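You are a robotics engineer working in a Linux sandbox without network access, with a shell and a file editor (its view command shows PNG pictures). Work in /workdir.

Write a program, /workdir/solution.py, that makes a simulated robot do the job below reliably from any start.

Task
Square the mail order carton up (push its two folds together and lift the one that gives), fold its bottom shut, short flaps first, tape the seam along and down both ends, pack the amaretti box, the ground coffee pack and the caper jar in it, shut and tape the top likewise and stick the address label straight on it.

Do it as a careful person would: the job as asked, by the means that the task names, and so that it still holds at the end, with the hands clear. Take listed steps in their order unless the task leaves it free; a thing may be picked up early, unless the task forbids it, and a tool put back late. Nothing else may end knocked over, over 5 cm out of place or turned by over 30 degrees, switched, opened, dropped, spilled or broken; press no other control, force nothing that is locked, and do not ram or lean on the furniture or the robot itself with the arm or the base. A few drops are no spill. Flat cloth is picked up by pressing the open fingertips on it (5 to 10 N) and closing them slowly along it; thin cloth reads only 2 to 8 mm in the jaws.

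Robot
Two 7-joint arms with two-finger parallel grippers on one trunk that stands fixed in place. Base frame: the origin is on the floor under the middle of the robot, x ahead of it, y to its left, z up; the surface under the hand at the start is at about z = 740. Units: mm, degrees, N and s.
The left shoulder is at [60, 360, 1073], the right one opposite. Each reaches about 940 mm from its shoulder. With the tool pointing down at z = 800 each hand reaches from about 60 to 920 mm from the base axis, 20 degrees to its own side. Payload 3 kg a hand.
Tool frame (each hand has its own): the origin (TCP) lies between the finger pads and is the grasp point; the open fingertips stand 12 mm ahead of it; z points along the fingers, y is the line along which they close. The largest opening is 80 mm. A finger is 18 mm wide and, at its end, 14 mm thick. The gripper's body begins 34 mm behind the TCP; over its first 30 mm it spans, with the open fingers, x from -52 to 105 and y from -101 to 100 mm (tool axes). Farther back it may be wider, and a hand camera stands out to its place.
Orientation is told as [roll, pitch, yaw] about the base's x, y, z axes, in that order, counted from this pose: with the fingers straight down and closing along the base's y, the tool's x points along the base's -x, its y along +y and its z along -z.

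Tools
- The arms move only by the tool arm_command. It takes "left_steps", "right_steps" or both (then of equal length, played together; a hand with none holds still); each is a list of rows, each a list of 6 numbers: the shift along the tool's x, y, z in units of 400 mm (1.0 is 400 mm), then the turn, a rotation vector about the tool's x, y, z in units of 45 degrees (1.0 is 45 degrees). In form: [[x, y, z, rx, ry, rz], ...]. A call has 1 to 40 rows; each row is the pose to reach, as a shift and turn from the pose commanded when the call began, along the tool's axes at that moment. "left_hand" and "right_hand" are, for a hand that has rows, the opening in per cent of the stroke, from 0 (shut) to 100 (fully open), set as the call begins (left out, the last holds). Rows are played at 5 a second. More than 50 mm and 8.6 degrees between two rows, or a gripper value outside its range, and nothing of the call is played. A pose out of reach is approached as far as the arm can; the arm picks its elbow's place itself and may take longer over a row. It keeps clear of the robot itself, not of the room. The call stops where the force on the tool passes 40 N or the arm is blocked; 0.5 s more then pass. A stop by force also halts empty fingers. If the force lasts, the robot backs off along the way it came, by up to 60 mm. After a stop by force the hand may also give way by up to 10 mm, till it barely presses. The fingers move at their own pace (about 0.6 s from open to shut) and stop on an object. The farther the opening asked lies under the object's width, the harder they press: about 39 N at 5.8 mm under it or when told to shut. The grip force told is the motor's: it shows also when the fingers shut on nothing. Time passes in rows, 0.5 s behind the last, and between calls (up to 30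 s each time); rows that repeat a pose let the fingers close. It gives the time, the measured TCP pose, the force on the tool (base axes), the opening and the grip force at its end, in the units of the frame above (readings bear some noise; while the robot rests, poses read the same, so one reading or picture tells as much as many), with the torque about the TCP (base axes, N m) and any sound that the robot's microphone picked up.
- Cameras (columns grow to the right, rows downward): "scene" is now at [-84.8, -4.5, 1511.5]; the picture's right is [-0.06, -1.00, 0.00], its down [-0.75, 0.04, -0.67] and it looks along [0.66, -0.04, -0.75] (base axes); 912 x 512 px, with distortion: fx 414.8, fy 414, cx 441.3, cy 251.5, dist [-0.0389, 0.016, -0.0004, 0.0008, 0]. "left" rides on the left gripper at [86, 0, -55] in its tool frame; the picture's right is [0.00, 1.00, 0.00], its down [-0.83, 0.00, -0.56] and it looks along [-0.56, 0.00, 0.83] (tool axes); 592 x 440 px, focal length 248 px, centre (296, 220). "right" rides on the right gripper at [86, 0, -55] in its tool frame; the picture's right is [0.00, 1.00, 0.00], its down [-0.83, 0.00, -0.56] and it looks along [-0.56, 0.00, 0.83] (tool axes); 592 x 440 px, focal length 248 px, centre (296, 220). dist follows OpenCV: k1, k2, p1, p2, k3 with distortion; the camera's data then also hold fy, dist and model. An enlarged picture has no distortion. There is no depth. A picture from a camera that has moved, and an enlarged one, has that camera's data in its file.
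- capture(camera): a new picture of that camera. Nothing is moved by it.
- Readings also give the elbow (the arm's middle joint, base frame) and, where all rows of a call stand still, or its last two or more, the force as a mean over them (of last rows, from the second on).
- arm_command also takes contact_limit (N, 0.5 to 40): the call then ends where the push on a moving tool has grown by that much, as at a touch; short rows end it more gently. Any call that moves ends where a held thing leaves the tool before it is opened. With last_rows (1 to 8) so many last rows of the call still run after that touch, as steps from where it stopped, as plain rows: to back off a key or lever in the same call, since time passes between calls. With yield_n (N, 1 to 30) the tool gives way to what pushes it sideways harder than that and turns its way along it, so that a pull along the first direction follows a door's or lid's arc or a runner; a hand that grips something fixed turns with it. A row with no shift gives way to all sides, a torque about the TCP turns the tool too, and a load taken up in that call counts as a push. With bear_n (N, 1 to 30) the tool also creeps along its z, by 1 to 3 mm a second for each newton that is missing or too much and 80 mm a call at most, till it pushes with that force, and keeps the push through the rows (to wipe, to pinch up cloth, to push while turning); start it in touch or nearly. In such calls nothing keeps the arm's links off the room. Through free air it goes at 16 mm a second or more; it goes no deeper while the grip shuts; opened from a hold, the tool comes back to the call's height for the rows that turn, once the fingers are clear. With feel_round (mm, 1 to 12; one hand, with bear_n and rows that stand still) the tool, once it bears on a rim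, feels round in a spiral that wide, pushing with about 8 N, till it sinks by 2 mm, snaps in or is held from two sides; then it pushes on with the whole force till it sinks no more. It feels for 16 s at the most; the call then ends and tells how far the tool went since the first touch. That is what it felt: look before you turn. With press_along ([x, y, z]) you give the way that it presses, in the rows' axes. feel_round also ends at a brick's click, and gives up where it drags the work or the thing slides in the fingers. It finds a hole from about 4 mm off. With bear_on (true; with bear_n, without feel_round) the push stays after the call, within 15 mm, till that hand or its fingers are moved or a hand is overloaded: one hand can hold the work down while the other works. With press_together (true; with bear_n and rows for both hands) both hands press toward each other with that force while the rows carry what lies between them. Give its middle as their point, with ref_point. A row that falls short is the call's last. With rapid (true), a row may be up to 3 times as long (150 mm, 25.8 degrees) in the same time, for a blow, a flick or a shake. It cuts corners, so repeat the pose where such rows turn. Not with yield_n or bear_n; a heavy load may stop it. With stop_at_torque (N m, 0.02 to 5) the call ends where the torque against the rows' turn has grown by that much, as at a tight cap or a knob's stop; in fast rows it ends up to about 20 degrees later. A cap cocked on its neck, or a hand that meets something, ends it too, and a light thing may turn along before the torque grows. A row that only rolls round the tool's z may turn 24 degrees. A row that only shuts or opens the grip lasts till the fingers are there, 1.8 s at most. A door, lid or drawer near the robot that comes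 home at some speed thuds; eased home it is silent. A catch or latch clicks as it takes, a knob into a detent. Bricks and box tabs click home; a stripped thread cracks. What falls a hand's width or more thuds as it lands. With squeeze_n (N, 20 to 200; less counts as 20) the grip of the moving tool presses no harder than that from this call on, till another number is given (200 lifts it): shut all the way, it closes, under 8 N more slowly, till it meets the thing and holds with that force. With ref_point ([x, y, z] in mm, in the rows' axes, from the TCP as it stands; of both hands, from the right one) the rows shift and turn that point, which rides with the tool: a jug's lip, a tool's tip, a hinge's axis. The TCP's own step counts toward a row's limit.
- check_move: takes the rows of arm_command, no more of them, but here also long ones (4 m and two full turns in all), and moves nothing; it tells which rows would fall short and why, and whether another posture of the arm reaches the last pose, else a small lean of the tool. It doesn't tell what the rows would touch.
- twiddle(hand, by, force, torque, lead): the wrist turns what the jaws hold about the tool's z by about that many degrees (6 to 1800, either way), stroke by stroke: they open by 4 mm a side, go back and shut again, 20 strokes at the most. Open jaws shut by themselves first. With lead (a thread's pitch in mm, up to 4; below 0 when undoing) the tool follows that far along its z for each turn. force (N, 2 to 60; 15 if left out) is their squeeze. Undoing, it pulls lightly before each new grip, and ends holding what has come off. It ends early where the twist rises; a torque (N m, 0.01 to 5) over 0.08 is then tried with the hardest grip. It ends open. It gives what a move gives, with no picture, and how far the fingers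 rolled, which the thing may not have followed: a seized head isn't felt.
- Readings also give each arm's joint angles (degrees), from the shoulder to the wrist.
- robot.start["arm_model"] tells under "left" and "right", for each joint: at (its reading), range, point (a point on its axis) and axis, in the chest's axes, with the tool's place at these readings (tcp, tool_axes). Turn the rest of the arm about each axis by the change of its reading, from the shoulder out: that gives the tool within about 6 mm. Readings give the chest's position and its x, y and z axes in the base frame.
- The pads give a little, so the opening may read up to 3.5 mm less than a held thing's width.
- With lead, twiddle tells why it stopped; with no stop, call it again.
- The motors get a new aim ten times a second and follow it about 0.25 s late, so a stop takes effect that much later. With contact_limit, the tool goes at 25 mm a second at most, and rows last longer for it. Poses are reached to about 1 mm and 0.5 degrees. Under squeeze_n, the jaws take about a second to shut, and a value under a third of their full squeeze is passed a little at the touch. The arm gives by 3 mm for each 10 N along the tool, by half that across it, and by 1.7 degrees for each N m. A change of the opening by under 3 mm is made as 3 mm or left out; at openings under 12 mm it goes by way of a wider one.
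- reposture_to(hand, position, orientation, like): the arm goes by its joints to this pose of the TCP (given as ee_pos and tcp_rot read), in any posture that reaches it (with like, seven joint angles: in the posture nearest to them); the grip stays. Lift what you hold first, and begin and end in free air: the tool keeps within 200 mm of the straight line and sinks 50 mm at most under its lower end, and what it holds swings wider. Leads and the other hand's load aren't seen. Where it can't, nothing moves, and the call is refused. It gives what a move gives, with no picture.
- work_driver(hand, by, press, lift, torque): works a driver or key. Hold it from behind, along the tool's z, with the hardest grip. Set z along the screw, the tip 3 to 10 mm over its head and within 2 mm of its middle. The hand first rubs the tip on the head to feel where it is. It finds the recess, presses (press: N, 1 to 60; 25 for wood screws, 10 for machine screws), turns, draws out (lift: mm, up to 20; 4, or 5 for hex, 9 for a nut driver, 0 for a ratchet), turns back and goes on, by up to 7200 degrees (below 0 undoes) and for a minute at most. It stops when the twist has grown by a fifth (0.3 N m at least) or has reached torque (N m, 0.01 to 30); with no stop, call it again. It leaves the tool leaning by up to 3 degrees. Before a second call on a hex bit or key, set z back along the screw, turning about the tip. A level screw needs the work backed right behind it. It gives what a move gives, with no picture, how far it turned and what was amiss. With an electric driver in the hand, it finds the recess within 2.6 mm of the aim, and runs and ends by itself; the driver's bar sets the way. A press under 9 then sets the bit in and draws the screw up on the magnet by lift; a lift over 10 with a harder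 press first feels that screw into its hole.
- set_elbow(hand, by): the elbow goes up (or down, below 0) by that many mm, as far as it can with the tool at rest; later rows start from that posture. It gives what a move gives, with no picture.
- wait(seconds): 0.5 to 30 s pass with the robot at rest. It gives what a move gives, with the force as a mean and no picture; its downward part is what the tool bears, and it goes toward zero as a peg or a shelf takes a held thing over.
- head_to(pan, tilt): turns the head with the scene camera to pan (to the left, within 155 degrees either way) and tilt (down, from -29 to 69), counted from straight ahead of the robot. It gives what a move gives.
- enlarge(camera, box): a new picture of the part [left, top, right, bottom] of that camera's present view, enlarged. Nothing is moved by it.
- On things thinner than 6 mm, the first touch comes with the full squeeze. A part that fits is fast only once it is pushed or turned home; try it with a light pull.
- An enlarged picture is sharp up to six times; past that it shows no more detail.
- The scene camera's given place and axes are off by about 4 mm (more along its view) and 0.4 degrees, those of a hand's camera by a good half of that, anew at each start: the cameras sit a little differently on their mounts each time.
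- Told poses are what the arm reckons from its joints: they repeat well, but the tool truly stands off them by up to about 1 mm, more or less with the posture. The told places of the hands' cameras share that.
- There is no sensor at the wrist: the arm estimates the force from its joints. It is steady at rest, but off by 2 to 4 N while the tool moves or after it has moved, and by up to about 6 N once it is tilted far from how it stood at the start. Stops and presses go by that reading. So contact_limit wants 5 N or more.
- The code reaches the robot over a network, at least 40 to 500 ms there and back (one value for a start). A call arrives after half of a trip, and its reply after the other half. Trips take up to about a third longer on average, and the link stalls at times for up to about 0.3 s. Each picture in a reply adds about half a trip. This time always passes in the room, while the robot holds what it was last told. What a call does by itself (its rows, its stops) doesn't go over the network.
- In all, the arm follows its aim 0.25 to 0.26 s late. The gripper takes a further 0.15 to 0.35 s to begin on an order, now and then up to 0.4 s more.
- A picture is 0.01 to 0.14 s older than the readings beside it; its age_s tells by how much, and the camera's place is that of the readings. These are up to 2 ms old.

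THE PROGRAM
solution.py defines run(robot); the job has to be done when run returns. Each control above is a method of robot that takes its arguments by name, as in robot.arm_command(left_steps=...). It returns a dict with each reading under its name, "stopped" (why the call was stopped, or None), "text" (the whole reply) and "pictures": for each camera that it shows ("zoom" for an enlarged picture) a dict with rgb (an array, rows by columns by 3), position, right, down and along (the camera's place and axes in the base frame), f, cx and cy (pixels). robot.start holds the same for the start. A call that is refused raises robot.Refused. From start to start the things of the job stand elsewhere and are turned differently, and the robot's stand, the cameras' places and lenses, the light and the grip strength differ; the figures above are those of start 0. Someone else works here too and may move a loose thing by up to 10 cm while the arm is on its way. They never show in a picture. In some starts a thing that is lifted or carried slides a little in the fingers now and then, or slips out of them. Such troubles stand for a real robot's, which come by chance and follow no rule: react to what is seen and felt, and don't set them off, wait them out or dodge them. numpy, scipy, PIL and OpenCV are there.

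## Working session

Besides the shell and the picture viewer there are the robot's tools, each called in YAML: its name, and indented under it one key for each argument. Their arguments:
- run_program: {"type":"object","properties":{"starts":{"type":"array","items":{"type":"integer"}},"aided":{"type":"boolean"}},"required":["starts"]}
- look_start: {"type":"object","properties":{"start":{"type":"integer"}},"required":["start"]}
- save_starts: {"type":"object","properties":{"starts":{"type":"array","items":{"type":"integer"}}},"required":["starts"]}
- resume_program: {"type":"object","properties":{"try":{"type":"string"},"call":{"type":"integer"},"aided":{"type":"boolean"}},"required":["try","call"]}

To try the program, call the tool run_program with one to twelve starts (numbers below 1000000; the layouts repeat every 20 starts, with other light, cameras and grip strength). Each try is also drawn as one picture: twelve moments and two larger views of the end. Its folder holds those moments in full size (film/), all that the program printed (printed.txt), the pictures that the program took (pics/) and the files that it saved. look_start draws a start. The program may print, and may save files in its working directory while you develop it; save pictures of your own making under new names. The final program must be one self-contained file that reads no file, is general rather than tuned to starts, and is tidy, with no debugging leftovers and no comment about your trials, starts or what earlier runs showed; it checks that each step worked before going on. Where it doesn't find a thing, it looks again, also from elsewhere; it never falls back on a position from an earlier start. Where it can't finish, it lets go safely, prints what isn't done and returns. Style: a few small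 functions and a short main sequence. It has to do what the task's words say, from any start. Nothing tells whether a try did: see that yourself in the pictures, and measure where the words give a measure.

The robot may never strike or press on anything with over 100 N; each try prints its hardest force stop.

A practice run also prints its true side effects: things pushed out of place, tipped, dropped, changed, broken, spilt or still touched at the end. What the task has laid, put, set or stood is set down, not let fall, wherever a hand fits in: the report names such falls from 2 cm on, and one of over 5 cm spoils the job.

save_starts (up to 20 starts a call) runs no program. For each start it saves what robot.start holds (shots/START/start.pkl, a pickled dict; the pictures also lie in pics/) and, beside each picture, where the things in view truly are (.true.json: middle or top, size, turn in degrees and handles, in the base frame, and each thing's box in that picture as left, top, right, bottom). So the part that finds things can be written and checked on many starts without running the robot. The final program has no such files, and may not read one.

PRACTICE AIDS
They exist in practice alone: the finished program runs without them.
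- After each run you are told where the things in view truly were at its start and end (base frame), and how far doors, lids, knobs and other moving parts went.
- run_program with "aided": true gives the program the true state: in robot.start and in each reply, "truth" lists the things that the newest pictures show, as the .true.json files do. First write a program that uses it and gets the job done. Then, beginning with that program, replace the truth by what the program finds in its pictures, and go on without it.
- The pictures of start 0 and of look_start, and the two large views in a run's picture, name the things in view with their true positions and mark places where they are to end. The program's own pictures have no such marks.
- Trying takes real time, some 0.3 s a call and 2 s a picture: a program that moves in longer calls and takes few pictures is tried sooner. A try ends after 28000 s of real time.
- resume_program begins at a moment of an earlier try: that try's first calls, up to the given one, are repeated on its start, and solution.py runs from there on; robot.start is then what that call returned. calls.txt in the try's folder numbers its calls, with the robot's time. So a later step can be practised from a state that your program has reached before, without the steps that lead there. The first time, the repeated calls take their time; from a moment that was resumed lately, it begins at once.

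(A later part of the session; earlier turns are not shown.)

run_program:
  starts: [44,57,48,62,71,32,33,34,46,40,41,59]
  aided: true

```text
start 44: the program ran to its end; ended at 1132 s after 519 calls; force stops 1, the hardest at 40 N; side effects: amaretti box was let fall 3 cm into its place; picture: runs/084_start44/film.png
truly, at the start (base frame, mm): mail order carton middle [586.0, -198.0, 742.0], turned -71.0 degrees; amaretti box middle [522.0, 114.0, 765.0], turned -90.0 degrees; mail order carton inside top [540.0, -214.0, 818.0], turned -71.0 degrees; ground coffee pack middle [555.0, -15.0, 762.0], turned 18.0 degrees; caper jar middle [601.0, 180.0, 770.0], turned 131.0 degrees; address label middle [675.0, 28.0, 815.0], turned -112.0 degrees; label feeder middle [699.0, 19.0, 777.0], turned -112.0 degrees; mail order carton left bottom flap middle [490.0, -195.0, 748.0], turned to 0.0 degrees (shut 90.0, open 0.0); mail order carton front bottom flap middle [498.0, -229.0, 742.0], turned to 0.0 degrees (shut 90.0, open 0.0); mail order carton back bottom flap middle [548.0, -370.0, 751.0], turned to 0.0 degrees (shut 90.0, open 0.0); mail order carton left wall middle [575.0, -165.0, 748.0], turned to 2.0 degrees (shut 90.0, open 0.0); mail order carton back wall middle [636.0, -339.0, 751.0], turned to 178.0 degrees (shut 90.0, open 0.0); mail order carton left top flap middle [660.0, -135.0, 748.0], turned to 0.0 degrees (shut 90.0, open 0.0); mail order carton front top flap middle [675.0, -167.0, 742.0], turned to 0.0 degrees (shut 90.0, open 0.0); mail order carton back top flap middle [725.0, -308.0, 751.0], turned to 0.0 degrees (shut 90.0, open 0.0)
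truly, at the end (base frame, mm): mail order carton middle [493.0, -120.0, 797.0], turned 23.0 degrees; amaretti box middle [466.0, -199.0, 772.0], turned -156.0 degrees; mail order carton inside top [523.0, -191.0, 748.0], turned 23.0 degrees; ground coffee pack middle [575.0, -150.0, 770.0], turned 23.0 degrees; caper jar middle [548.0, -230.0, 773.0], turned 114.0 degrees; address label middle [510.0, -155.0, 855.0], turned -67.0 degrees; red tape gun middle [609.0, -568.0, 769.0], turned 28.0 degrees; mail order carton left top flap middle [458.0, -217.0, 849.0], turned to 89.9 degrees (shut 90.0, open 0.0); mail order carton back top flap middle [544.0, -224.0, 853.0], turned to 90.2 degrees (shut 90.0, open 0.0); mail order carton back wall middle [559.0, -259.0, 797.0], turned to 92.5 degrees (shut 90.0, open 0.0); mail order carton left wall middle [423.0, -234.0, 797.0], turned to 87.5 degrees (shut 90.0, open 0.0)
truly, parts that move: mail order carton left bottom flap turns from 90 (shut) to 0 (open) degrees: 0 at the start, 0 to 166 on the way, 89.7 at the end; mail order carton front bottom flap turns from 90 (shut) to 0 (open) degrees: 0 at the start, -2.1 to 90.1 on the way, 90 at the end; mail order carton back bottom flap turns from 90 (shut) to 0 (open) degrees: 0 at the start, -15.7 to 90.1 on the way, 90 at the end; mail order carton left wall turns from 90 (shut) to 0 (open) degrees: 2 at the start, 2 to 135 on the way, 87.5 at the end; mail order carton back wall turns from 90 (shut) to 0 (open) degrees: 178 at the start, 45 to 178 on the way, 92.5 at the end; mail order carton left top flap turns from 90 (shut) to 0 (open) degrees: 0 at the start, -1.7 to 111.8 on the way, 89.9 at the end; mail order carton front top flap turns from 90 (shut)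 to 0 (open) degrees: 0 at the start, -103.8 to 90.3 on the way, 90.2 at the end; mail order carton back top flap turns from 90 (shut) to 0 (open) degrees: 0 at the start, -104.5 to 90.3 on the way, 90.2 at the end
open_carton: the arm was stopped: stopped in row 10 (left hand): the force on the tool passed its limit at 40 N (the readings are from after the stop); the commanded pose is now the measured one
stick_label: the arm was stopped: stopped in row 5 (right hand): the arm was blocked; the commanded pose is now the measured one
reached stick_label call 519
clock 1132.2 real 1248 s

start 57: the program ran to its end; ended at 1313 s after 523 calls; force stops 0; side effects: none; picture: runs/084_start57/film.png
truly, at the start (base frame, mm): mail order carton middle [565.0, -227.0, 742.0], turned -71.0 degrees; amaretti box middle [486.0, 65.0, 765.0], turned 100.0 degrees; mail order carton inside top [518.0, -243.0, 818.0], turned -71.0 degrees; ground coffee pack middle [514.0, 263.0, 762.0], turned 57.0 degrees; caper jar middle [637.0, 212.0, 770.0], turned -33.0 degrees; address label middle [602.0, 64.0, 815.0], turned -120.0 degrees; label feeder middle [625.0, 51.0, 777.0], turned -120.0 degrees; mail order carton left bottom flap middle [469.0, -223.0, 748.0], turned to 0.0 degrees (shut 90.0, open 0.0); mail order carton front bottom flap middle [476.0, -257.0, 742.0], turned to 0.0 degrees (shut 90.0, open 0.0); mail order carton left wall middle [554.0, -194.0, 748.0], turned to 2.0 degrees (shut 90.0, open 0.0); mail order carton back bottom flap middle [524.0, -399.0, 751.0], turned to 0.0 degrees (shut 90.0, open 0.0); mail order carton back wall middle [613.0, -369.0, 751.0], turned to 178.0 degrees (shut 90.0, open 0.0); mail order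 carton left top flap middle [639.0, -165.0, 748.0], turned to 0.0 degrees (shut 90.0, open 0.0); mail order carton front top flap middle [654.0, -198.0, 742.0], turned to 0.0 degrees (shut 90.0, open 0.0); mail order carton back top flap middle [702.0, -340.0, 751.0], turned to 0.0 degrees (shut 90.0, open 0.0)
truly, at the end (base frame, mm): mail order carton middle [478.0, -145.0, 797.0], turned 21.0 degrees; amaretti box middle [447.0, -222.0, 772.0], turned 22.0 degrees; mail order carton inside top [505.0, -217.0, 748.0], turned 21.0 degrees; ground coffee pack middle [557.0, -179.0, 770.0], turned -158.0 degrees; caper jar middle [529.0, -260.0, 773.0], turned -54.0 degrees; address label middle [496.0, -180.0, 855.0], turned -69.0 degrees; red tape gun middle [625.0, -565.0, 769.0], turned 32.0 degrees; mail order carton back top flap middle [525.0, -251.0, 853.0], turned to 89.9 degrees (shut 90.0, open 0.0); mail order carton left top flap middle [439.0, -241.0, 849.0], turned to 89.8 degrees (shut 90.0, open 0.0); mail order carton back wall middle [539.0, -286.0, 797.0], turned to 92.4 degrees (shut 90.0, open 0.0); mail order carton left wall middle [404.0, -256.0, 797.0], turned to 87.6 degrees (shut 90.0, open 0.0)
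truly, parts that move: mail order carton left bottom flap turns from 90 (shut) to 0 (open) degrees: 0 at the start, -0.6 to 165.8 on the way, 89.7 at the end; mail order carton front bottom flap turns from 90 (shut) to 0 (open) degrees: 0 at the start, -2 to 90.4 on the way, 90 at the end; mail order carton left wall turns from 90 (shut) to 0 (open) degrees: 2 at the start, 2 to 135 on the way, 87.6 at the end; mail order carton back bottom flap turns from 90 (shut) to 0 (open) degrees: 0 at the start, -19.7 to 90.3 on the way, 90 at the end; mail order carton back wall turns from 90 (shut) to 0 (open) degrees: 178 at the start, 45 to 178 on the way, 92.4 at the end; mail order carton left top flap turns from 90 (shut) to 0 (open) degrees: 0 at the start, -1.6 to 119.5 on the way, 89.8 at the end; mail order carton front top flap turns from 90 (shut) to 0 (open) degrees: 0 at the start, -105.6 to 90.3 on the way, 90.1 at the end; mail order carton back top flap turns from 90 (shut) to 0 (open) degrees: 0 at the start, -108.6 to 90.3 on the way, 89.9 at the end
tape_bottom: the long flaps did not go down
tape_bottom: the long flaps did not go down
pack_good: the fingers missed the ground coffee pack
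reached stick_label call 523
clock 1312.9 real 1364 s

start 48: the program ran to its end; ended at 1101 s after 501 calls; force stops 0; side effects: amaretti box was let fall 2 cm into its place; ground coffee pack was let fall 3 cm into its place; picture: runs/084_start48/film.png
truly, at the start (base frame, mm): mail order carton middle [657.0, -198.0, 742.0], turned -85.0 degrees; amaretti box middle [659.0, 48.0, 765.0], turned -64.0 degrees; mail order carton inside top [607.0, -203.0, 818.0], turned -85.0 degrees; ground coffee pack middle [708.0, 192.0, 762.0], turned -97.0 degrees; caper jar middle [599.0, 250.0, 770.0], turned -39.0 degrees; address label middle [829.0, 116.0, 815.0], turned -104.0 degrees; mail order carton back wall middle [671.0, -347.0, 751.0], turned to 178.0 degrees (shut 90.0, open 0.0); mail order carton back bottom flap middle [577.0, -356.0, 751.0], turned to 0.0 degrees (shut 90.0, open 0.0); mail order carton front bottom flap middle [563.0, -207.0, 742.0], turned to 0.0 degrees (shut 90.0, open 0.0); mail order carton left wall middle [653.0, -163.0, 748.0], turned to 2.0 degrees (shut 90.0, open 0.0); mail order carton left bottom flap middle [564.0, -172.0, 748.0], turned to 0.0 degrees (shut 90.0, open 0.0); mail order carton back top flap middle [764.0, -339.0, 751.0], turned to 0.0 degrees (shut 90.0, open 0.0); mail order carton front top flap middle [750.0, -189.0, 742.0], turned to 0.0 degrees (shut 90.0, open 0.0); mail order carton left top flap middle [743.0, -155.0, 748.0], turned to 0.0 degrees (shut 90.0, open 0.0); label feeder middle [855.0, 110.0, 777.0], turned -104.0 degrees; red tape gun middle [752.0, -619.0, 769.0], turned 11.0 degrees
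truly, at the end (base frame, mm): mail order carton middle [586.0, -45.0, 797.0], turned 16.0 degrees; amaretti box middle [553.0, -119.0, 772.0], turned -164.0 degrees; mail order carton inside top [607.0, -119.0, 748.0], turned 16.0 degrees; ground coffee pack middle [661.0, -84.0, 770.0], turned 16.0 degrees; caper jar middle [628.0, -159.0, 773.0], turned -65.0 degrees; address label middle [598.0, -83.0, 855.0], turned -74.0 degrees
truly, parts that move: mail order carton back wall turns from 90 (shut) to 0 (open) degrees: 178 at the start, 45 to 178 on the way, 92.5 at the end; mail order carton back bottom flap turns from 90 (shut) to 0 (open) degrees: 0 at the start, -25.2 to 90.2 on the way, 90 at the end; mail order carton front bottom flap turns from 90 (shut) to 0 (open) degrees: 0 at the start, -2.2 to 90.3 on the way, 90 at the end; mail order carton left wall turns from 90 (shut) to 0 (open) degrees: 2 at the start, 2 to 135 on the way, 87.5 at the end; mail order carton left bottom flap turns from 90 (shut) to 0 (open) degrees: 0 at the start, -0.7 to 172 on the way, 89.7 at the end; mail order carton back top flap turns from 90 (shut) to 0 (open) degrees: 0 at the start, -103.9 to 90.3 on the way, 89.9 at the end; mail order carton front top flap turns from 90 (shut) to 0 (open) degrees: 0 at the start, -104.3 to 90.3 on the way, 90 at the end; mail order carton left top flap turns from 90 (shut) to 0 (open) degrees: 0 at the start, -1.7 to 108.8 on the way, 89.7 at the end
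park_good: the fingers missed the amaretti box
tape_bottom: the long flaps did not go down
reached stick_label call 501
clock 1100.7 real 1204 s

start 62: the program ran to its end; ended at 1061 s after 496 calls; force stops 0; side effects: ground coffee pack was let fall 3 cm into its place; picture: runs/084_start62/film.png
truly, at the start (base frame, mm): mail order carton middle [697.0, -173.0, 742.0], turned -109.0 degrees; amaretti box middle [608.0, 103.0, 765.0], turned 94.0 degrees; mail order carton inside top [650.0, -157.0, 818.0], turned -109.0 degrees; ground coffee pack middle [705.0, 99.0, 762.0], turned -86.0 degrees; caper jar middle [637.0, 291.0, 770.0], turned 78.0 degrees; address label middle [803.0, 166.0, 815.0], turned -92.0 degrees; mail order carton back bottom flap middle [560.0, -286.0, 751.0], turned to 0.0 degrees (shut 90.0, open 0.0); mail order carton back wall middle [649.0, -315.0, 751.0], turned to 178.0 degrees (shut 90.0, open 0.0); mail order carton front bottom flap middle [608.0, -143.0, 742.0], turned to 0.0 degrees (shut 90.0, open 0.0); mail order carton right bottom flap middle [553.0, -320.0, 744.0], turned to -0.0 degrees (shut 90.0, open 0.0); mail order carton left bottom flap middle [623.0, -111.0, 748.0], turned to 0.0 degrees (shut 90.0, open 0.0); mail order carton left wall middle [708.0, -140.0, 748.0], turned to 2.0 degrees (shut 90.0, open 0.0); mail order carton back top flap middle [738.0, -345.0, 751.0], turned to 0.0 degrees (shut 90.0, open 0.0); mail order carton front top flap middle [786.0, -203.0, 742.0], turned to 0.0 degrees (shut 90.0, open 0.0); mail order carton left top flap middle [793.0, -168.0, 748.0], turned to 0.0 degrees (shut 90.0, open 0.0); label feeder middle [829.0, 165.0, 777.0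], turned -92.0 degrees
truly, at the end (base frame, mm): mail order carton middle [587.0, -42.0, 797.0], turned 16.0 degrees; amaretti box middle [551.0, -117.0, 772.0], turned 16.0 degrees; mail order carton inside top [608.0, -116.0, 748.0], turned 16.0 degrees; ground coffee pack middle [664.0, -82.0, 770.0], turned 16.0 degrees; caper jar middle [630.0, -161.0, 773.0], turned 55.0 degrees; address label middle [600.0, -82.0, 855.0], turned -74.0 degrees
truly, parts that move: mail order carton back bottom flap turns from 90 (shut) to 0 (open) degrees: 0 at the start, -18.2 to 90.3 on the way, 90 at the end; mail order carton back wall turns from 90 (shut) to 0 (open) degrees: 178 at the start, 77.4 to 178 on the way, 92.5 at the end; mail order carton front bottom flap turns from 90 (shut) to 0 (open) degrees: 0 at the start, -2.2 to 90.3 on the way, 90 at the end; mail order carton right bottom flap turns from 90 (shut) to 0 (open) degrees: -0 at the start, -0.5 to 172 on the way, 89.7 at the end; mail order carton left bottom flap turns from 90 (shut) to 0 (open) degrees: 0 at the start, 0 to 172 on the way, 89.7 at the end; mail order carton left wall turns from 90 (shut) to 0 (open) degrees: 2 at the start, 2 to 102.6 on the way, 87.5 at the end; mail order carton back top flap turns from 90 (shut) to 0 (open) degrees: 0 at the start, -104.6 to 90.1 on the way, 89.9 at the end; mail order carton front top flap turns from 90 (shut) to 0 (open) degrees: 0 at the start, -104.2 to 90.1 on the way, 90 at the end
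park_good: the fingers missed the amaretti box
reached stick_label call 496
clock 1061.0 real 1160 s

start 71: the program ran to its end; ended at 1318 s after 652 calls; force stops 0; side effects: none; picture: runs/084_start71/film.png
truly, at the start (base frame, mm): amaretti box middle [632.0, 7.0, 765.0], turned 84.0 degrees; mail order carton inside top [721.0, -324.0, 818.0], turned -116.0 degrees; ground coffee pack middle [734.0, -74.0, 762.0], turned -1.0 degrees; caper jar middle [759.0, 24.0, 770.0], turned 147.0 degrees; address label middle [896.0, -59.0, 815.0], turned -88.0 degrees; mail order carton back bottom flap middle [615.0, -440.0, 751.0], turned to 0.0 degrees (shut 90.0, open 0.0); mail order carton right bottom flap middle [604.0, -473.0, 744.0], turned to -0.0 degrees (shut 90.0, open 0.0); mail order carton back wall middle [700.0, -481.0, 751.0], turned to 178.0 degrees (shut 90.0, open 0.0); mail order carton front bottom flap middle [681.0, -305.0, 742.0], turned to 0.0 degrees (shut 90.0, open 0.0); shower tray middle [610.0, 780.0, 749.0], turned -90.0 degrees; mail order carton left bottom flap middle [700.0, -275.0, 748.0], turned to 0.0 degrees (shut 90.0, open 0.0); water globe middle [740.0, 660.0, 788.0], turned -90.0 degrees
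truly, at the end (base frame, mm): mail order carton middle [599.0, -34.0, 871.0], turned -164.0 degrees; amaretti box middle [701.0, 160.0, 765.0], turned 90.0 degrees; mail order carton inside top [620.0, -108.0, 921.0], turned -164.0 degrees; ground coffee pack middle [578.0, 220.0, 762.0], turned 0.0 degrees; caper jar middle [581.0, 130.0, 770.0], turned -174.0 degrees; address label middle [896.0, -59.0, 815.0], turned -88.0 degrees
truly, parts that move: mail order carton back bottom flap turns from 90 (shut) to 0 (open) degrees: 0 at the start, -10.7 to 90.3 on the way, 90.2 at the end; mail order carton right bottom flap turns from 90 (shut) to 0 (open) degrees: -0 at the start, -0.2 to 172 on the way, 90 at the end; mail order carton back wall turns from 90 (shut) to 0 (open) degrees: 178 at the start, 82.8 to 178 on the way, 92.6 at the end; mail order carton front bottom flap turns from 90 (shut) to 0 (open) degrees: 0 at the start, -2.2 to 90.3 on the way, 90.3 at the end; mail order carton left bottom flap turns from 90 (shut) to 0 (open) degrees: 0 at the start, 0 to 172 on the way, 90.5 at the end; mail order carton left wall turns from 90 (shut) to 0 (open) degrees: 2 at the start, 2 to 97.2 on the way, 87.4 at the end; mail order carton back top flap turns from 90 (shut) to 0 (open) degrees: 0 at the start, 0 to 1.7 on the way, 1 at the end; mail order carton front top flap turns from 90 (shut) to 0 (open) degrees: 0 at the start, 0 to 2 on the way, 1.6 at the end
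tape_bottom: the tape does not cover the seam and both ends
tape_bottom: the tape does not cover the seam and both ends
tape_bottom: the tape does not cover the seam and both ends
tape_bottom: the tape does not cover the seam and both ends
FAILED in tape_bottom call 651 GivenUp()
clock 1317.7 real 1452 s

start 32: the program ran to its end; ended at 1257 s after 529 calls; force stops 1, the hardest at 43 N; side effects: amaretti box was let fall 3 cm into its place; ground coffee pack was let fall 3 cm into its place; picture: runs/084_start32/film.png
truly, at the start (base frame, mm): mail order carton middle [726.0, -216.0, 742.0], turned -99.0 degrees; amaretti box middle [489.0, 8.0, 765.0], turned -25.0 degrees; mail order carton inside top [677.0, -208.0, 818.0], turned -99.0 degrees; ground coffee pack middle [653.0, -43.0, 762.0], turned -174.0 degrees; caper jar middle [524.0, 216.0, 770.0], turned -8.0 degrees; address label middle [792.0, 16.0, 815.0], turned -113.0 degrees; mail order carton back bottom flap middle [609.0, -349.0, 751.0], turned to 0.0 degrees (shut 90.0, open 0.0); mail order carton right bottom flap middle [608.0, -384.0, 744.0], turned to -0.0 degrees (shut 90.0, open 0.0); mail order carton back wall middle [702.0, -364.0, 751.0], turned to 178.0 degrees (shut 90.0, open 0.0); label feeder middle [816.0, 6.0, 777.0], turned -113.0 degrees; mail order carton front bottom flap middle [634.0, -201.0, 742.0], turned to 0.0 degrees (shut 90.0, open 0.0); red tape gun middle [615.0, -594.0, 769.0], turned 17.0 degrees; mail order carton left bottom flap middle [643.0, -167.0, 748.0], turned to 0.0 degrees (shut 90.0, open 0.0); mail order carton back top flap middle [795.0, -380.0, 751.0], turned to 0.0 degrees (shut 90.0, open 0.0); mail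 order carton left wall middle [732.0, -182.0, 748.0], turned to 2.0 degrees (shut 90.0, open 0.0)
truly, at the end (base frame, mm): mail order carton middle [517.0, -100.0, 797.0], turned 23.0 degrees; amaretti box middle [500.0, -176.0, 772.0], turned -157.0 degrees; mail order carton inside top [547.0, -171.0, 748.0], turned 23.0 degrees; ground coffee pack middle [595.0, -135.0, 770.0], turned -158.0 degrees; caper jar middle [570.0, -212.0, 773.0], turned -30.0 degrees; address label middle [531.0, -136.0, 855.0], turned -67.0 degrees; red tape gun middle [616.0, -594.0, 769.0], turned 18.0 degrees; mail order carton left top flap middle [481.0, -196.0, 849.0], turned to 89.7 degrees (shut 90.0, open 0.0)
truly, parts that move: mail order carton back bottom flap turns from 90 (shut) to 0 (open) degrees: 0 at the start, -13.7 to 90.4 on the way, 90 at the end; mail order carton right bottom flap turns from 90 (shut) to 0 (open) degrees: -0 at the start, -0.3 to 170.3 on the way, 89.7 at the end; mail order carton back wall turns from 90 (shut) to 0 (open) degrees: 178 at the start, 45 to 178 on the way, 92.4 at the end; mail order carton front bottom flap turns from 90 (shut) to 0 (open) degrees: 0 at the start, -2 to 90.5 on the way, 90 at the end; mail order carton left bottom flap turns from 90 (shut) to 0 (open) degrees: 0 at the start, -0.1 to 171.4 on the way, 89.7 at the end; mail order carton back top flap turns from 90 (shut) to 0 (open) degrees: 0 at the start, -104.7 to 90.1 on the way, 89.9 at the end; mail order carton left wall turns from 90 (shut) to 0 (open) degrees: 2 at the start, 2 to 135 on the way, 87.6 at the end; mail order carton front top flap turns from 90 (shut) to 0 (open) degrees: 0 at the start, -104.7 to 90.1 on the way, 90 at the end
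park_good: something is in the way of the ground coffee pack
open_carton: the arm was stopped: stopped in row 6 (right hand): the force on the tool passed its limit at 43 N (the readings are from after the stop); the commanded pose is now the measured one
square_carton: a finger met the edge of a flap
reached stick_label call 529
clock 1256.5 real 1341 s

start 33: the program ran to its end; ended at 1119 s after 456 calls; force stops 0; side effects: amaretti box was let fall 3 cm into its place; picture: runs/084_start33/film.png
truly, at the start (base frame, mm): mail order carton middle [733.0, -137.0, 742.0], turned -95.0 degrees; amaretti box middle [487.0, 154.0, 765.0], turned -95.0 degrees; mail order carton inside top [684.0, -132.0, 818.0], turned -95.0 degrees; ground coffee pack middle [496.0, 27.0, 762.0], turned -168.0 degrees; caper jar middle [575.0, 182.0, 770.0], turned 153.0 degrees; address label middle [751.0, 91.0, 815.0], turned -107.0 degrees; mail order carton back bottom flap middle [627.0, -278.0, 751.0], turned to 0.0 degrees (shut 90.0, open 0.0); mail order carton right bottom flap middle [628.0, -313.0, 744.0], turned to -0.0 degrees (shut 90.0, open 0.0); mail order carton back wall middle [720.0, -286.0, 751.0], turned to 178.0 degrees (shut 90.0, open 0.0); mail order carton front bottom flap middle [640.0, -129.0, 742.0], turned to 0.0 degrees (shut 90.0, open 0.0); mail order carton left bottom flap middle [647.0, -94.0, 748.0], turned to 0.0 degrees (shut 90.0, open 0.0); mail order carton left wall middle [736.0, -102.0, 748.0], turned to 2.0 degrees (shut 90.0, open 0.0); mail order carton back top flap middle [814.0, -294.0, 751.0], turned to 0.0 degrees (shut 90.0, open 0.0); label feeder middle [776.0, 84.0, 777.0], turned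 -107.0 degrees; mail order carton front top flap middle [827.0, -145.0, 742.0], turned to 0.0 degrees (shut 90.0, open 0.0); mail order carton left top flap middle [826.0, -109.0, 748.0], turned to 0.0 degrees (shut 90.0, open 0.0)
truly, at the end (base frame, mm): mail order carton middle [516.0, -98.0, 797.0], turned 22.0 degrees; amaretti box middle [486.0, -176.0, 772.0], turned -157.0 degrees; mail order carton inside top [545.0, -169.0, 748.0], turned 22.0 degrees; ground coffee pack middle [592.0, -129.0, 770.0], turned -158.0 degrees; caper jar middle [568.0, -212.0, 773.0], turned 133.0 degrees; address label middle [531.0, -135.0, 855.0], turned -68.0 degrees; red tape gun middle [609.0, -615.0, 769.0], turned 9.0 degrees; mail order carton left top flap middle [479.0, -195.0, 849.0], turned to 89.8 degrees (shut 90.0, open 0.0); mail order carton back top flap middle [565.0, -203.0, 853.0], turned to 90.0 degrees (shut 90.0, open 0.0)
truly, parts that move: mail order carton back bottom flap turns from 90 (shut) to 0 (open) degrees: 0 at the start, -18.9 to 90.4 on the way, 90 at the end; mail order carton right bottom flap turns from 90 (shut) to 0 (open) degrees: -0 at the start, -0 to 172 on the way, 89.7 at the end; mail order carton back wall turns from 90 (shut) to 0 (open) degrees: 178 at the start, 45 to 178 on the way, 92.5 at the end; mail order carton front bottom flap turns from 90 (shut) to 0 (open) degrees: 0 at the start, -2.1 to 90.4 on the way, 90 at the end; mail order carton left bottom flap turns from 90 (shut) to 0 (open) degrees: 0 at the start, 0 to 165.9 on the way, 89.7 at the end; mail order carton left wall turns from 90 (shut) to 0 (open) degrees: 2 at the start, 2 to 135 on the way, 87.5 at the end; mail order carton back top flap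 turns from 90 (shut) to 0 (open) degrees: 0 at the start, -104.3 to 90.3 on the way, 90 at the end; mail order carton front top flap turns from 90 (shut) to 0 (open) degrees: 0 at the start, -105.4 to 90.3 on the way, 90.1 at the end
reached stick_label call 456
clock 1119.2 real 1236 s

start 34: the program ran to its end; ended at 1100 s after 507 calls; force stops 0; side effects: amaretti box was let fall 3 cm into its place; ground coffee pack was let fall 3 cm into its place; picture: runs/084_start34/film.png
truly, at the start (base frame, mm): mail order carton middle [602.0, -172.0, 742.0], turned -82.0 degrees; amaretti box middle [418.0, 41.0, 765.0], turned -80.0 degrees; mail order carton inside top [552.0, -178.0, 818.0], turned -82.0 degrees; ground coffee pack middle [526.0, 114.0, 762.0], turned 87.0 degrees; caper jar middle [555.0, 215.0, 770.0], turned 151.0 degrees; address label middle [638.0, 88.0, 815.0], turned -90.0 degrees; mail order carton back wall middle [621.0, -320.0, 751.0], turned to 178.0 degrees (shut 90.0, open 0.0); mail order carton back bottom flap middle [528.0, -332.0, 751.0], turned to 0.0 degrees (shut 90.0, open 0.0); mail order carton front bottom flap middle [509.0, -184.0, 742.0], turned to 0.0 degrees (shut 90.0, open 0.0); mail order carton left wall middle [597.0, -137.0, 748.0], turned to 2.0 degrees (shut 90.0, open 0.0); mail order carton back top flap middle [714.0, -308.0, 751.0], turned to 0.0 degrees (shut 90.0, open 0.0); mail order carton left bottom flap middle [508.0, -149.0, 748.0], turned to 0.0 degrees (shut 90.0, open 0.0); mail order carton front top flap middle [695.0, -159.0, 742.0], turned to 0.0 degrees (shut 90.0, open 0.0); mail order carton left top flap middle [686.0, -125.0, 748.0], turned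 to 0.0 degrees (shut 90.0, open 0.0); label feeder middle [664.0, 88.0, 777.0], turned -90.0 degrees; carton leaflet middle [903.0, -138.0, 873.0], turned -101.0 degrees
truly, at the end (base frame, mm): mail order carton middle [479.0, -129.0, 797.0], turned 22.0 degrees; amaretti box middle [454.0, -204.0, 772.0], turned -159.0 degrees; mail order carton inside top [508.0, -200.0, 748.0], turned 22.0 degrees; ground coffee pack middle [557.0, -165.0, 770.0], turned -158.0 degrees; caper jar middle [532.0, -240.0, 773.0], turned 126.0 degrees; address label middle [493.0, -165.0, 855.0], turned -68.0 degrees; red tape gun middle [626.0, -612.0, 769.0], turned 12.0 degrees; mail order carton back top flap middle [529.0, -233.0, 853.0], turned to 90.2 degrees (shut 90.0, open 0.0); mail order carton left top flap middle [443.0, -225.0, 849.0], turned to 89.9 degrees (shut 90.0, open 0.0); mail order carton back wall middle [543.0, -269.0, 797.0], turned to 92.5 degrees (shut 90.0, open 0.0); mail order carton left wall middle [408.0, -241.0, 797.0], turned to 87.5 degrees (shut 90.0, open 0.0)
truly, parts that move: mail order carton back wall turns from 90 (shut) to 0 (open) degrees: 178 at the start, 45 to 178 on the way, 92.5 at the end; mail order carton back bottom flap turns from 90 (shut) to 0 (open) degrees: 0 at the start, -16.2 to 90.4 on the way, 90 at the end; mail order carton front bottom flap turns from 90 (shut) to 0 (open) degrees: 0 at the start, -2.1 to 90.4 on the way, 90 at the end; mail order carton left wall turns from 90 (shut) to 0 (open) degrees: 2 at the start, 2 to 135 on the way, 87.5 at the end; mail order carton back top flap turns from 90 (shut) to 0 (open) degrees: 0 at the start, -103.4 to 90.3 on the way, 90.2 at the end; mail order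 carton left bottom flap turns from 90 (shut) to 0 (open) degrees: 0 at the start, -0.4 to 165.7 on the way, 89.7 at the end; mail order carton front top flap turns from 90 (shut) to 0 (open) degrees: 0 at the start, -103.4 to 90.3 on the way, 90.2 at the end; mail order carton left top flap turns from 90 (shut) to 0 (open) degrees: 0 at the start, -1.7 to 112.8 on the way, 89.9 at the end
pack_good: the caper jar is not in the carton
pack_good: the caper jar has been moved
reached stick_label call 507
clock 1099.9 real 1205 s

start 46: the program ran to its end; ended at 1140 s after 480 calls; force stops 0; side effects: ground coffee pack was let fall 3 cm into its place; picture: runs/084_start46/film.png
truly, at the start (base frame, mm): mail order carton middle [618.0, -215.0, 742.0], turned -107.0 degrees; amaretti box middle [522.0, 37.0, 765.0], turned -124.0 degrees; mail order carton inside top [570.0, -200.0, 818.0], turned -107.0 degrees; ground coffee pack middle [553.0, 217.0, 762.0], turned -10.0 degrees; caper jar middle [698.0, 210.0, 770.0], turned -43.0 degrees; address label middle [755.0, 39.0, 815.0], turned -96.0 degrees; mail order carton back wall middle [574.0, -358.0, 751.0], turned to 178.0 degrees (shut 90.0, open 0.0); mail order carton back top flap middle [664.0, -386.0, 751.0], turned to 0.0 degrees (shut 90.0, open 0.0); mail order carton back bottom flap middle [484.0, -331.0, 751.0], turned to 0.0 degrees (shut 90.0, open 0.0); mail order carton left wall middle [628.0, -181.0, 748.0], turned to 2.0 degrees (shut 90.0, open 0.0); mail order carton front top flap middle [707.0, -242.0, 742.0], turned to 0.0 degrees (shut 90.0, open 0.0); mail order carton left top flap middle [714.0, -207.0, 748.0], turned to 0.0 degrees (shut 90.0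, open 0.0); mail order carton front bottom flap middle [528.0, -188.0, 742.0], turned to 0.0 degrees (shut 90.0, open 0.0); mail order carton left bottom flap middle [542.0, -155.0, 748.0], turned to 0.0 degrees (shut 90.0, open 0.0); carton leaflet middle [876.0, -297.0, 873.0], turned -87.0 degrees; label feeder middle [781.0, 36.0, 777.0], turned -96.0 degrees
truly, at the end (base frame, mm): mail order carton middle [522.0, -126.0, 797.0], turned 23.0 degrees; amaretti box middle [497.0, -203.0, 772.0], turned -158.0 degrees; mail order carton inside top [551.0, -197.0, 748.0], turned 23.0 degrees; ground coffee pack middle [604.0, -159.0, 770.0], turned 22.0 degrees; caper jar middle [577.0, -239.0, 773.0], turned -74.0 degrees; address label middle [537.0, -161.0, 855.0], turned -67.0 degrees; mail order carton left top flap middle [486.0, -223.0, 849.0], turned to 89.7 degrees (shut 90.0, open 0.0); mail order carton back top flap middle [572.0, -230.0, 853.0], turned to 89.9 degrees (shut 90.0, open 0.0); mail order carton left wall middle [451.0, -239.0, 797.0], turned to 87.6 degrees (shut 90.0, open 0.0); mail order carton back wall middle [587.0, -265.0, 797.0], turned to 92.4 degrees (shut 90.0, open 0.0)
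truly, parts that move: mail order carton back wall turns from 90 (shut) to 0 (open) degrees: 178 at the start, 45 to 178 on the way, 92.4 at the end; mail order carton back top flap turns from 90 (shut) to 0 (open) degrees: 0 at the start, -104.1 to 90.3 on the way, 89.9 at the end; mail order carton back bottom flap turns from 90 (shut) to 0 (open) degrees: 0 at the start, -20.1 to 90.4 on the way, 90 at the end; mail order carton left wall turns from 90 (shut) to 0 (open) degrees: 2 at the start, 2 to 135 on the way, 87.6 at the end; mail order carton front top flap turns from 90 (shut) to 0 (open) degrees: 0 at the start, -104.4 to 90.3 on the way, 90 at the end; mail order carton left top flap turns from 90 (shut) to 0 (open) degrees: 0 at the start, -1.9 to 107.7 on the way, 89.7 at the end; mail order carton front bottom flap turns from 90 (shut) to 0 (open) degrees: 0 at the start, -2.2 to 90.4 on the way, 90 at the end; mail order carton left bottom flap turns from 90 (shut) to 0 (open) degrees: 0 at the start, -0.2 to 166 on the way, 89.7 at the end
park_good: the fingers missed the amaretti box
reached stick_label call 480
clock 1140.3 real 1238 s

start 40: the program ran to its end; ended at 1064 s after 464 calls; force stops 0; side effects: amaretti box was let fall 3 cm into its place; picture: runs/084_start40/film.png
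truly, at the start (base frame, mm): amaretti box middle [455.0, 7.0, 765.0], turned 80.0 degrees; mail order carton inside top [608.0, -127.0, 818.0], turned -147.0 degrees; ground coffee pack middle [563.0, 95.0, 762.0], turned -106.0 degrees; caper jar middle [456.0, 168.0, 770.0], turned 99.0 degrees; address label middle [725.0, 44.0, 815.0], turned -100.0 degrees; mail order carton back top flap middle [561.0, -329.0, 751.0], turned to 0.0 degrees (shut 90.0, open 0.0); mail order carton front top flap middle [687.0, -247.0, 742.0], turned to 0.0 degrees (shut 90.0, open 0.0); mail order carton back wall middle [510.0, -251.0, 751.0], turned to 178.0 degrees (shut 90.0, open 0.0); mail order carton left top flap middle [714.0, -224.0, 748.0], turned to 0.0 degrees (shut 90.0, open 0.0); mail order carton left wall middle [664.0, -149.0, 748.0], turned to 2.0 degrees (shut 90.0, open 0.0); mail order carton back bottom flap middle [458.0, -173.0, 751.0], turned to 0.0 degrees (shut 90.0, open 0.0); mail order carton front bottom flap middle [583.0, -90.0, 742.0], turned to 0.0 degrees (shut 90.0, open 0.0); mail order carton left bottom flap middle [615.0, -74.0, 748.0], turned to 0.0 degrees (shut 90.0, open 0.0); mail order carton right bottom flap middle [431.0, -195.0, 744.0], turned to -0.0 degrees (shut 90.0, open 0.0); red tape gun middle [632.0, -575.0, 769.0], turned 22.0 degrees; label feeder middle [751.0, 40.0, 777.0], turned -100.0 degrees
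truly, at the end (base frame, mm): mail order carton middle [525.0, -117.0, 797.0], turned 22.0 degrees; amaretti box middle [503.0, -193.0, 772.0], turned 23.0 degrees; mail order carton inside top [554.0, -188.0, 748.0], turned 22.0 degrees; ground coffee pack middle [600.0, -152.0, 770.0], turned 23.0 degrees; caper jar middle [579.0, -228.0, 773.0], turned 70.0 degrees; address label middle [541.0, -153.0, 855.0], turned -67.0 degrees; red tape gun middle [633.0, -572.0, 769.0], turned 22.0 degrees; mail order carton left top flap middle [488.0, -213.0, 849.0], turned to 89.7 degrees (shut 90.0, open 0.0); mail order carton back top flap middle [575.0, -221.0, 853.0], turned to 89.9 degrees (shut 90.0, open 0.0); mail order carton left wall middle [454.0, -230.0, 797.0], turned to 87.5 degrees (shut 90.0, open 0.0)
truly, parts that move: mail order carton back top flap turns from 90 (shut) to 0 (open) degrees: 0 at the start, -104.3 to 90.3 on the way, 89.9 at the end; mail order carton front top flap turns from 90 (shut) to 0 (open) degrees: 0 at the start, -104.4 to 90.3 on the way, 90 at the end; mail order carton back wall turns from 90 (shut) to 0 (open) degrees: 178 at the start, 45 to 178 on the way, 92.5 at the end; mail order carton left top flap turns from 90 (shut) to 0 (open) degrees: 0 at the start, -1.7 to 117.5 on the way, 89.7 at the end; mail order carton left wall turns from 90 (shut) to 0 (open) degrees: 2 at the start, 2 to 135 on the way, 87.5 at the end; mail order carton back bottom flap turns from 90 (shut) to 0 (open) degrees: 0 at the start, -13 to 90.2 on the way, 90 at the end; mail order carton front bottom flap turns from 90 (shut) to 0 (open) degrees: 0 at the start, -2.1 to 90.3 on the way, 90 at the end; mail order carton left bottom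 flap turns from 90 (shut) to 0 (open) degrees: 0 at the start, -0.3 to 167.9 on the way, 89.7 at the end
reached stick_label call 464
clock 1063.4 real 1160 s

start 41: the program ran to its end; ended at 1071 s after 569 calls; force stops 0; side effects: none; picture: runs/084_start41/film.png
truly, at the start (base frame, mm): mail order carton middle [522.0, -364.0, 742.0], turned -67.0 degrees; amaretti box middle [505.0, 84.0, 765.0], turned -91.0 degrees; mail order carton inside top [476.0, -384.0, 818.0], turned -67.0 degrees; ground coffee pack middle [533.0, -123.0, 762.0], turned -57.0 degrees; caper jar middle [715.0, -117.0, 770.0], turned 78.0 degrees; address label middle [597.0, 54.0, 815.0], turned -104.0 degrees; label feeder middle [622.0, 48.0, 777.0], turned -104.0 degrees; mail order carton left bottom flap middle [425.0, -367.0, 748.0], turned to 0.0 degrees (shut 90.0, open 0.0); mail order carton front bottom flap middle [435.0, -401.0, 742.0], turned to 0.0 degrees (shut 90.0, open 0.0); mail order carton left wall middle [508.0, -332.0, 748.0], turned to 2.0 degrees (shut 90.0, open 0.0); mail order carton back bottom flap middle [494.0, -539.0, 751.0], turned to 0.0 degrees (shut 90.0, open 0.0); mail order carton back wall middle [580.0, -502.0, 751.0], turned to 178.0 degrees (shut 90.0, open 0.0); mail order carton left top flap middle [591.0, -297.0, 748.0], turned to 0.0 degrees (shut 90.0, open 0.0); mail order carton front top flap middle [608.0, -327.0, 742.0], turned to 0.0 degrees (shut 90.0, open 0.0); mail order carton back top flap middle [667.0, -465.0, 751.0], turned to 0.0 degrees (shut 90.0, open 0.0); red tape gun middle [566.0, -731.0, 769.0], turned 34.0 degrees
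truly, at the end (base frame, mm): mail order carton middle [448.0, -160.0, 871.0], turned -157.0 degrees; amaretti box middle [430.0, 70.0, 765.0], turned 0.0 degrees; mail order carton inside top [478.0, -231.0, 921.0], turned -157.0 degrees; ground coffee pack middle [640.0, 220.0, 762.0], turned 0.0 degrees; caper jar middle [494.0, 220.0, 770.0], turned 34.0 degrees; address label middle [597.0, 54.0, 815.0], turned -104.0 degrees; mail order carton back bottom flap middle [487.0, -269.0, 927.0], turned to 90.2 degrees (shut 90.0, open 0.0); mail order carton back wall middle [502.0, -304.0, 871.0], turned to 92.6 degrees (shut 90.0, open 0.0); mail order carton right bottom flap middle [408.0, -262.0, 923.0], turned to 89.9 degrees (shut 90.0, open 0.0); mail order carton right wall middle [372.0, -276.0, 871.0], turned to 87.4 degrees (shut 90.0, open 0.0); red tape gun middle [569.0, -721.0, 769.0], turned 30.0 degrees; mail order carton front bottom flap middle [463.0, -195.0, 927.0], turned to 90.2 degrees (shut 90.0, open 0.0); mail order carton left bottom flap middle [542.0, -202.0, 923.0], turned to 89.9 degrees (shut 90.0, open 0.0); water globe middle [540.0, 660.0, 788.0], turned -90.0 degrees; mail order carton back top flap middle [502.0, -303.0, 778.0], turned to 1.1 degrees (shut 90.0, open 0.0); mail order carton right top flap middle [372.0, -275.0, 782.0], turned to 0.3 degrees (shut 90.0, open 0.0)
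truly, parts that move: mail order carton left bottom flap turns from 90 (shut) to 0 (open) degrees: 0 at the start, 0 to 171.7 on the way, 89.9 at the end; mail order carton front bottom flap turns from 90 (shut) to 0 (open) degrees: 0 at the start, -2.2 to 90.3 on the way, 90.2 at the end; mail order carton left wall turns from 90 (shut) to 0 (open) degrees: 2 at the start, 2 to 98.9 on the way, 87.4 at the end; mail order carton back bottom flap turns from 90 (shut) to 0 (open) degrees: 0 at the start, -10.7 to 90.3 on the way, 90.2 at the end; mail order carton back wall turns from 90 (shut) to 0 (open) degrees: 178 at the start, 81.1 to 178 on the way, 92.6 at the end; mail order carton left top flap turns from 90 (shut) to 0 (open) degrees: 0 at the start, -1.4 to 0 on the way, -1.2 at the end; mail order carton front top flap turns from 90 (shut) to 0 (open) degrees: 0 at the start, -0.4 to 2 on the way, 1.5 at the end; mail order carton back top flap turns from 90 (shut) to 0 (open) degrees: 0 at the start, 0 to 2.3 on the way, 1.1 at the end
tape_bottom: the tape does not cover the seam and both ends
tape_bottom: the tape does not cover the seam and both ends
tape_bottom: the tape does not cover the seam and both ends
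tape_bottom: the tape does not cover the seam and both ends
FAILED in tape_bottom call 568 GivenUp()
clock 1071.3 real 1191 s

start 59: the program ran to its end; ended at 1025 s after 466 calls; force stops 0; side effects: none; picture: runs/084_start59/film.png
truly, at the start (base frame, mm): mail order carton middle [571.0, -210.0, 742.0], turned -103.0 degrees; amaretti box middle [503.0, 119.0, 765.0], turned -88.0 degrees; mail order carton inside top [523.0, -200.0, 818.0], turned -103.0 degrees; ground coffee pack middle [558.0, -6.0, 762.0], turned -70.0 degrees; caper jar middle [537.0, 238.0, 770.0], turned 99.0 degrees; address label middle [733.0, -4.0, 815.0], turned -110.0 degrees; mail order carton back wall middle [538.0, -357.0, 751.0], turned to 178.0 degrees (shut 90.0, open 0.0); mail order carton back bottom flap middle [447.0, -336.0, 751.0], turned to 0.0 degrees (shut 90.0, open 0.0); mail order carton front bottom flap middle [480.0, -190.0, 742.0], turned to 0.0 degrees (shut 90.0, open 0.0); mail order carton left bottom flap middle [491.0, -156.0, 748.0], turned to 0.0 degrees (shut 90.0, open 0.0); mail order carton left wall middle [579.0, -176.0, 748.0], turned to 2.0 degrees (shut 90.0, open 0.0); mail order carton back top flap middle [630.0, -377.0, 751.0], turned to 0.0 degrees (shut 90.0, open 0.0); label feeder middle [758.0, -12.0, 777.0], turned -110.0 degrees; mail order carton front top flap middle [663.0, -231.0, 742.0], turned to 0.0 degrees (shut 90.0, open 0.0); mail order carton left top flap middle [667.0, -196.0, 748.0], turned to 0.0 degrees (shut 90.0, open 0.0)
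truly, at the end (base frame, mm): mail order carton middle [538.0, -153.0, 797.0], turned 24.0 degrees; amaretti box middle [518.0, -233.0, 772.0], turned -157.0 degrees; ground coffee pack middle [616.0, -185.0, 770.0], turned 22.0 degrees; caper jar middle [597.0, -258.0, 773.0], turned 76.0 degrees; address label middle [555.0, -188.0, 855.0], turned -66.0 degrees; mail order carton left top flap middle [504.0, -250.0, 849.0], turned to 89.7 degrees (shut 90.0, open 0.0); mail order carton back top flap middle [590.0, -256.0, 853.0], turned to 90.0 degrees (shut 90.0, open 0.0); mail order carton left wall middle [469.0, -267.0, 797.0], turned to 87.5 degrees (shut 90.0, open 0.0); mail order carton back wall middle [605.0, -291.0, 797.0], turned to 92.5 degrees (shut 90.0, open 0.0); red tape gun middle [723.0, -607.0, 769.0], turned 26.0 degrees
truly, parts that move: mail order carton back wall turns from 90 (shut) to 0 (open) degrees: 178 at the start, 45 to 178 on the way, 92.5 at the end; mail order carton back bottom flap turns from 90 (shut) to 0 (open) degrees: 0 at the start, -13 to 90.2 on the way, 90 at the end; mail order carton front bottom flap turns from 90 (shut) to 0 (open) degrees: 0 at the start, -2.1 to 90.3 on the way, 90 at the end; mail order carton left bottom flap turns from 90 (shut) to 0 (open) degrees: 0 at the start, -0.4 to 169.7 on the way, 89.7 at the end; mail order carton left wall turns from 90 (shut) to 0 (open) degrees: 2 at the start, 2 to 135 on the way, 87.5 at the end; mail order carton back top flap turns from 90 (shut) to 0 (open) degrees: 0 at the start, -104.9 to 90.3 on the way, 90 at the end; mail order carton front top flap turns from 90 (shut) to 0 (open) degrees: 0 at the start, -103.7 to 90.3 on the way, 90 at the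 end; mail order carton left top flap turns from 90 (shut) to 0 (open) degrees: 0 at the start, -1.4 to 113 on the way, 89.7 at the end
reached stick_label call 466
clock 1025.4 real 1125 s
```

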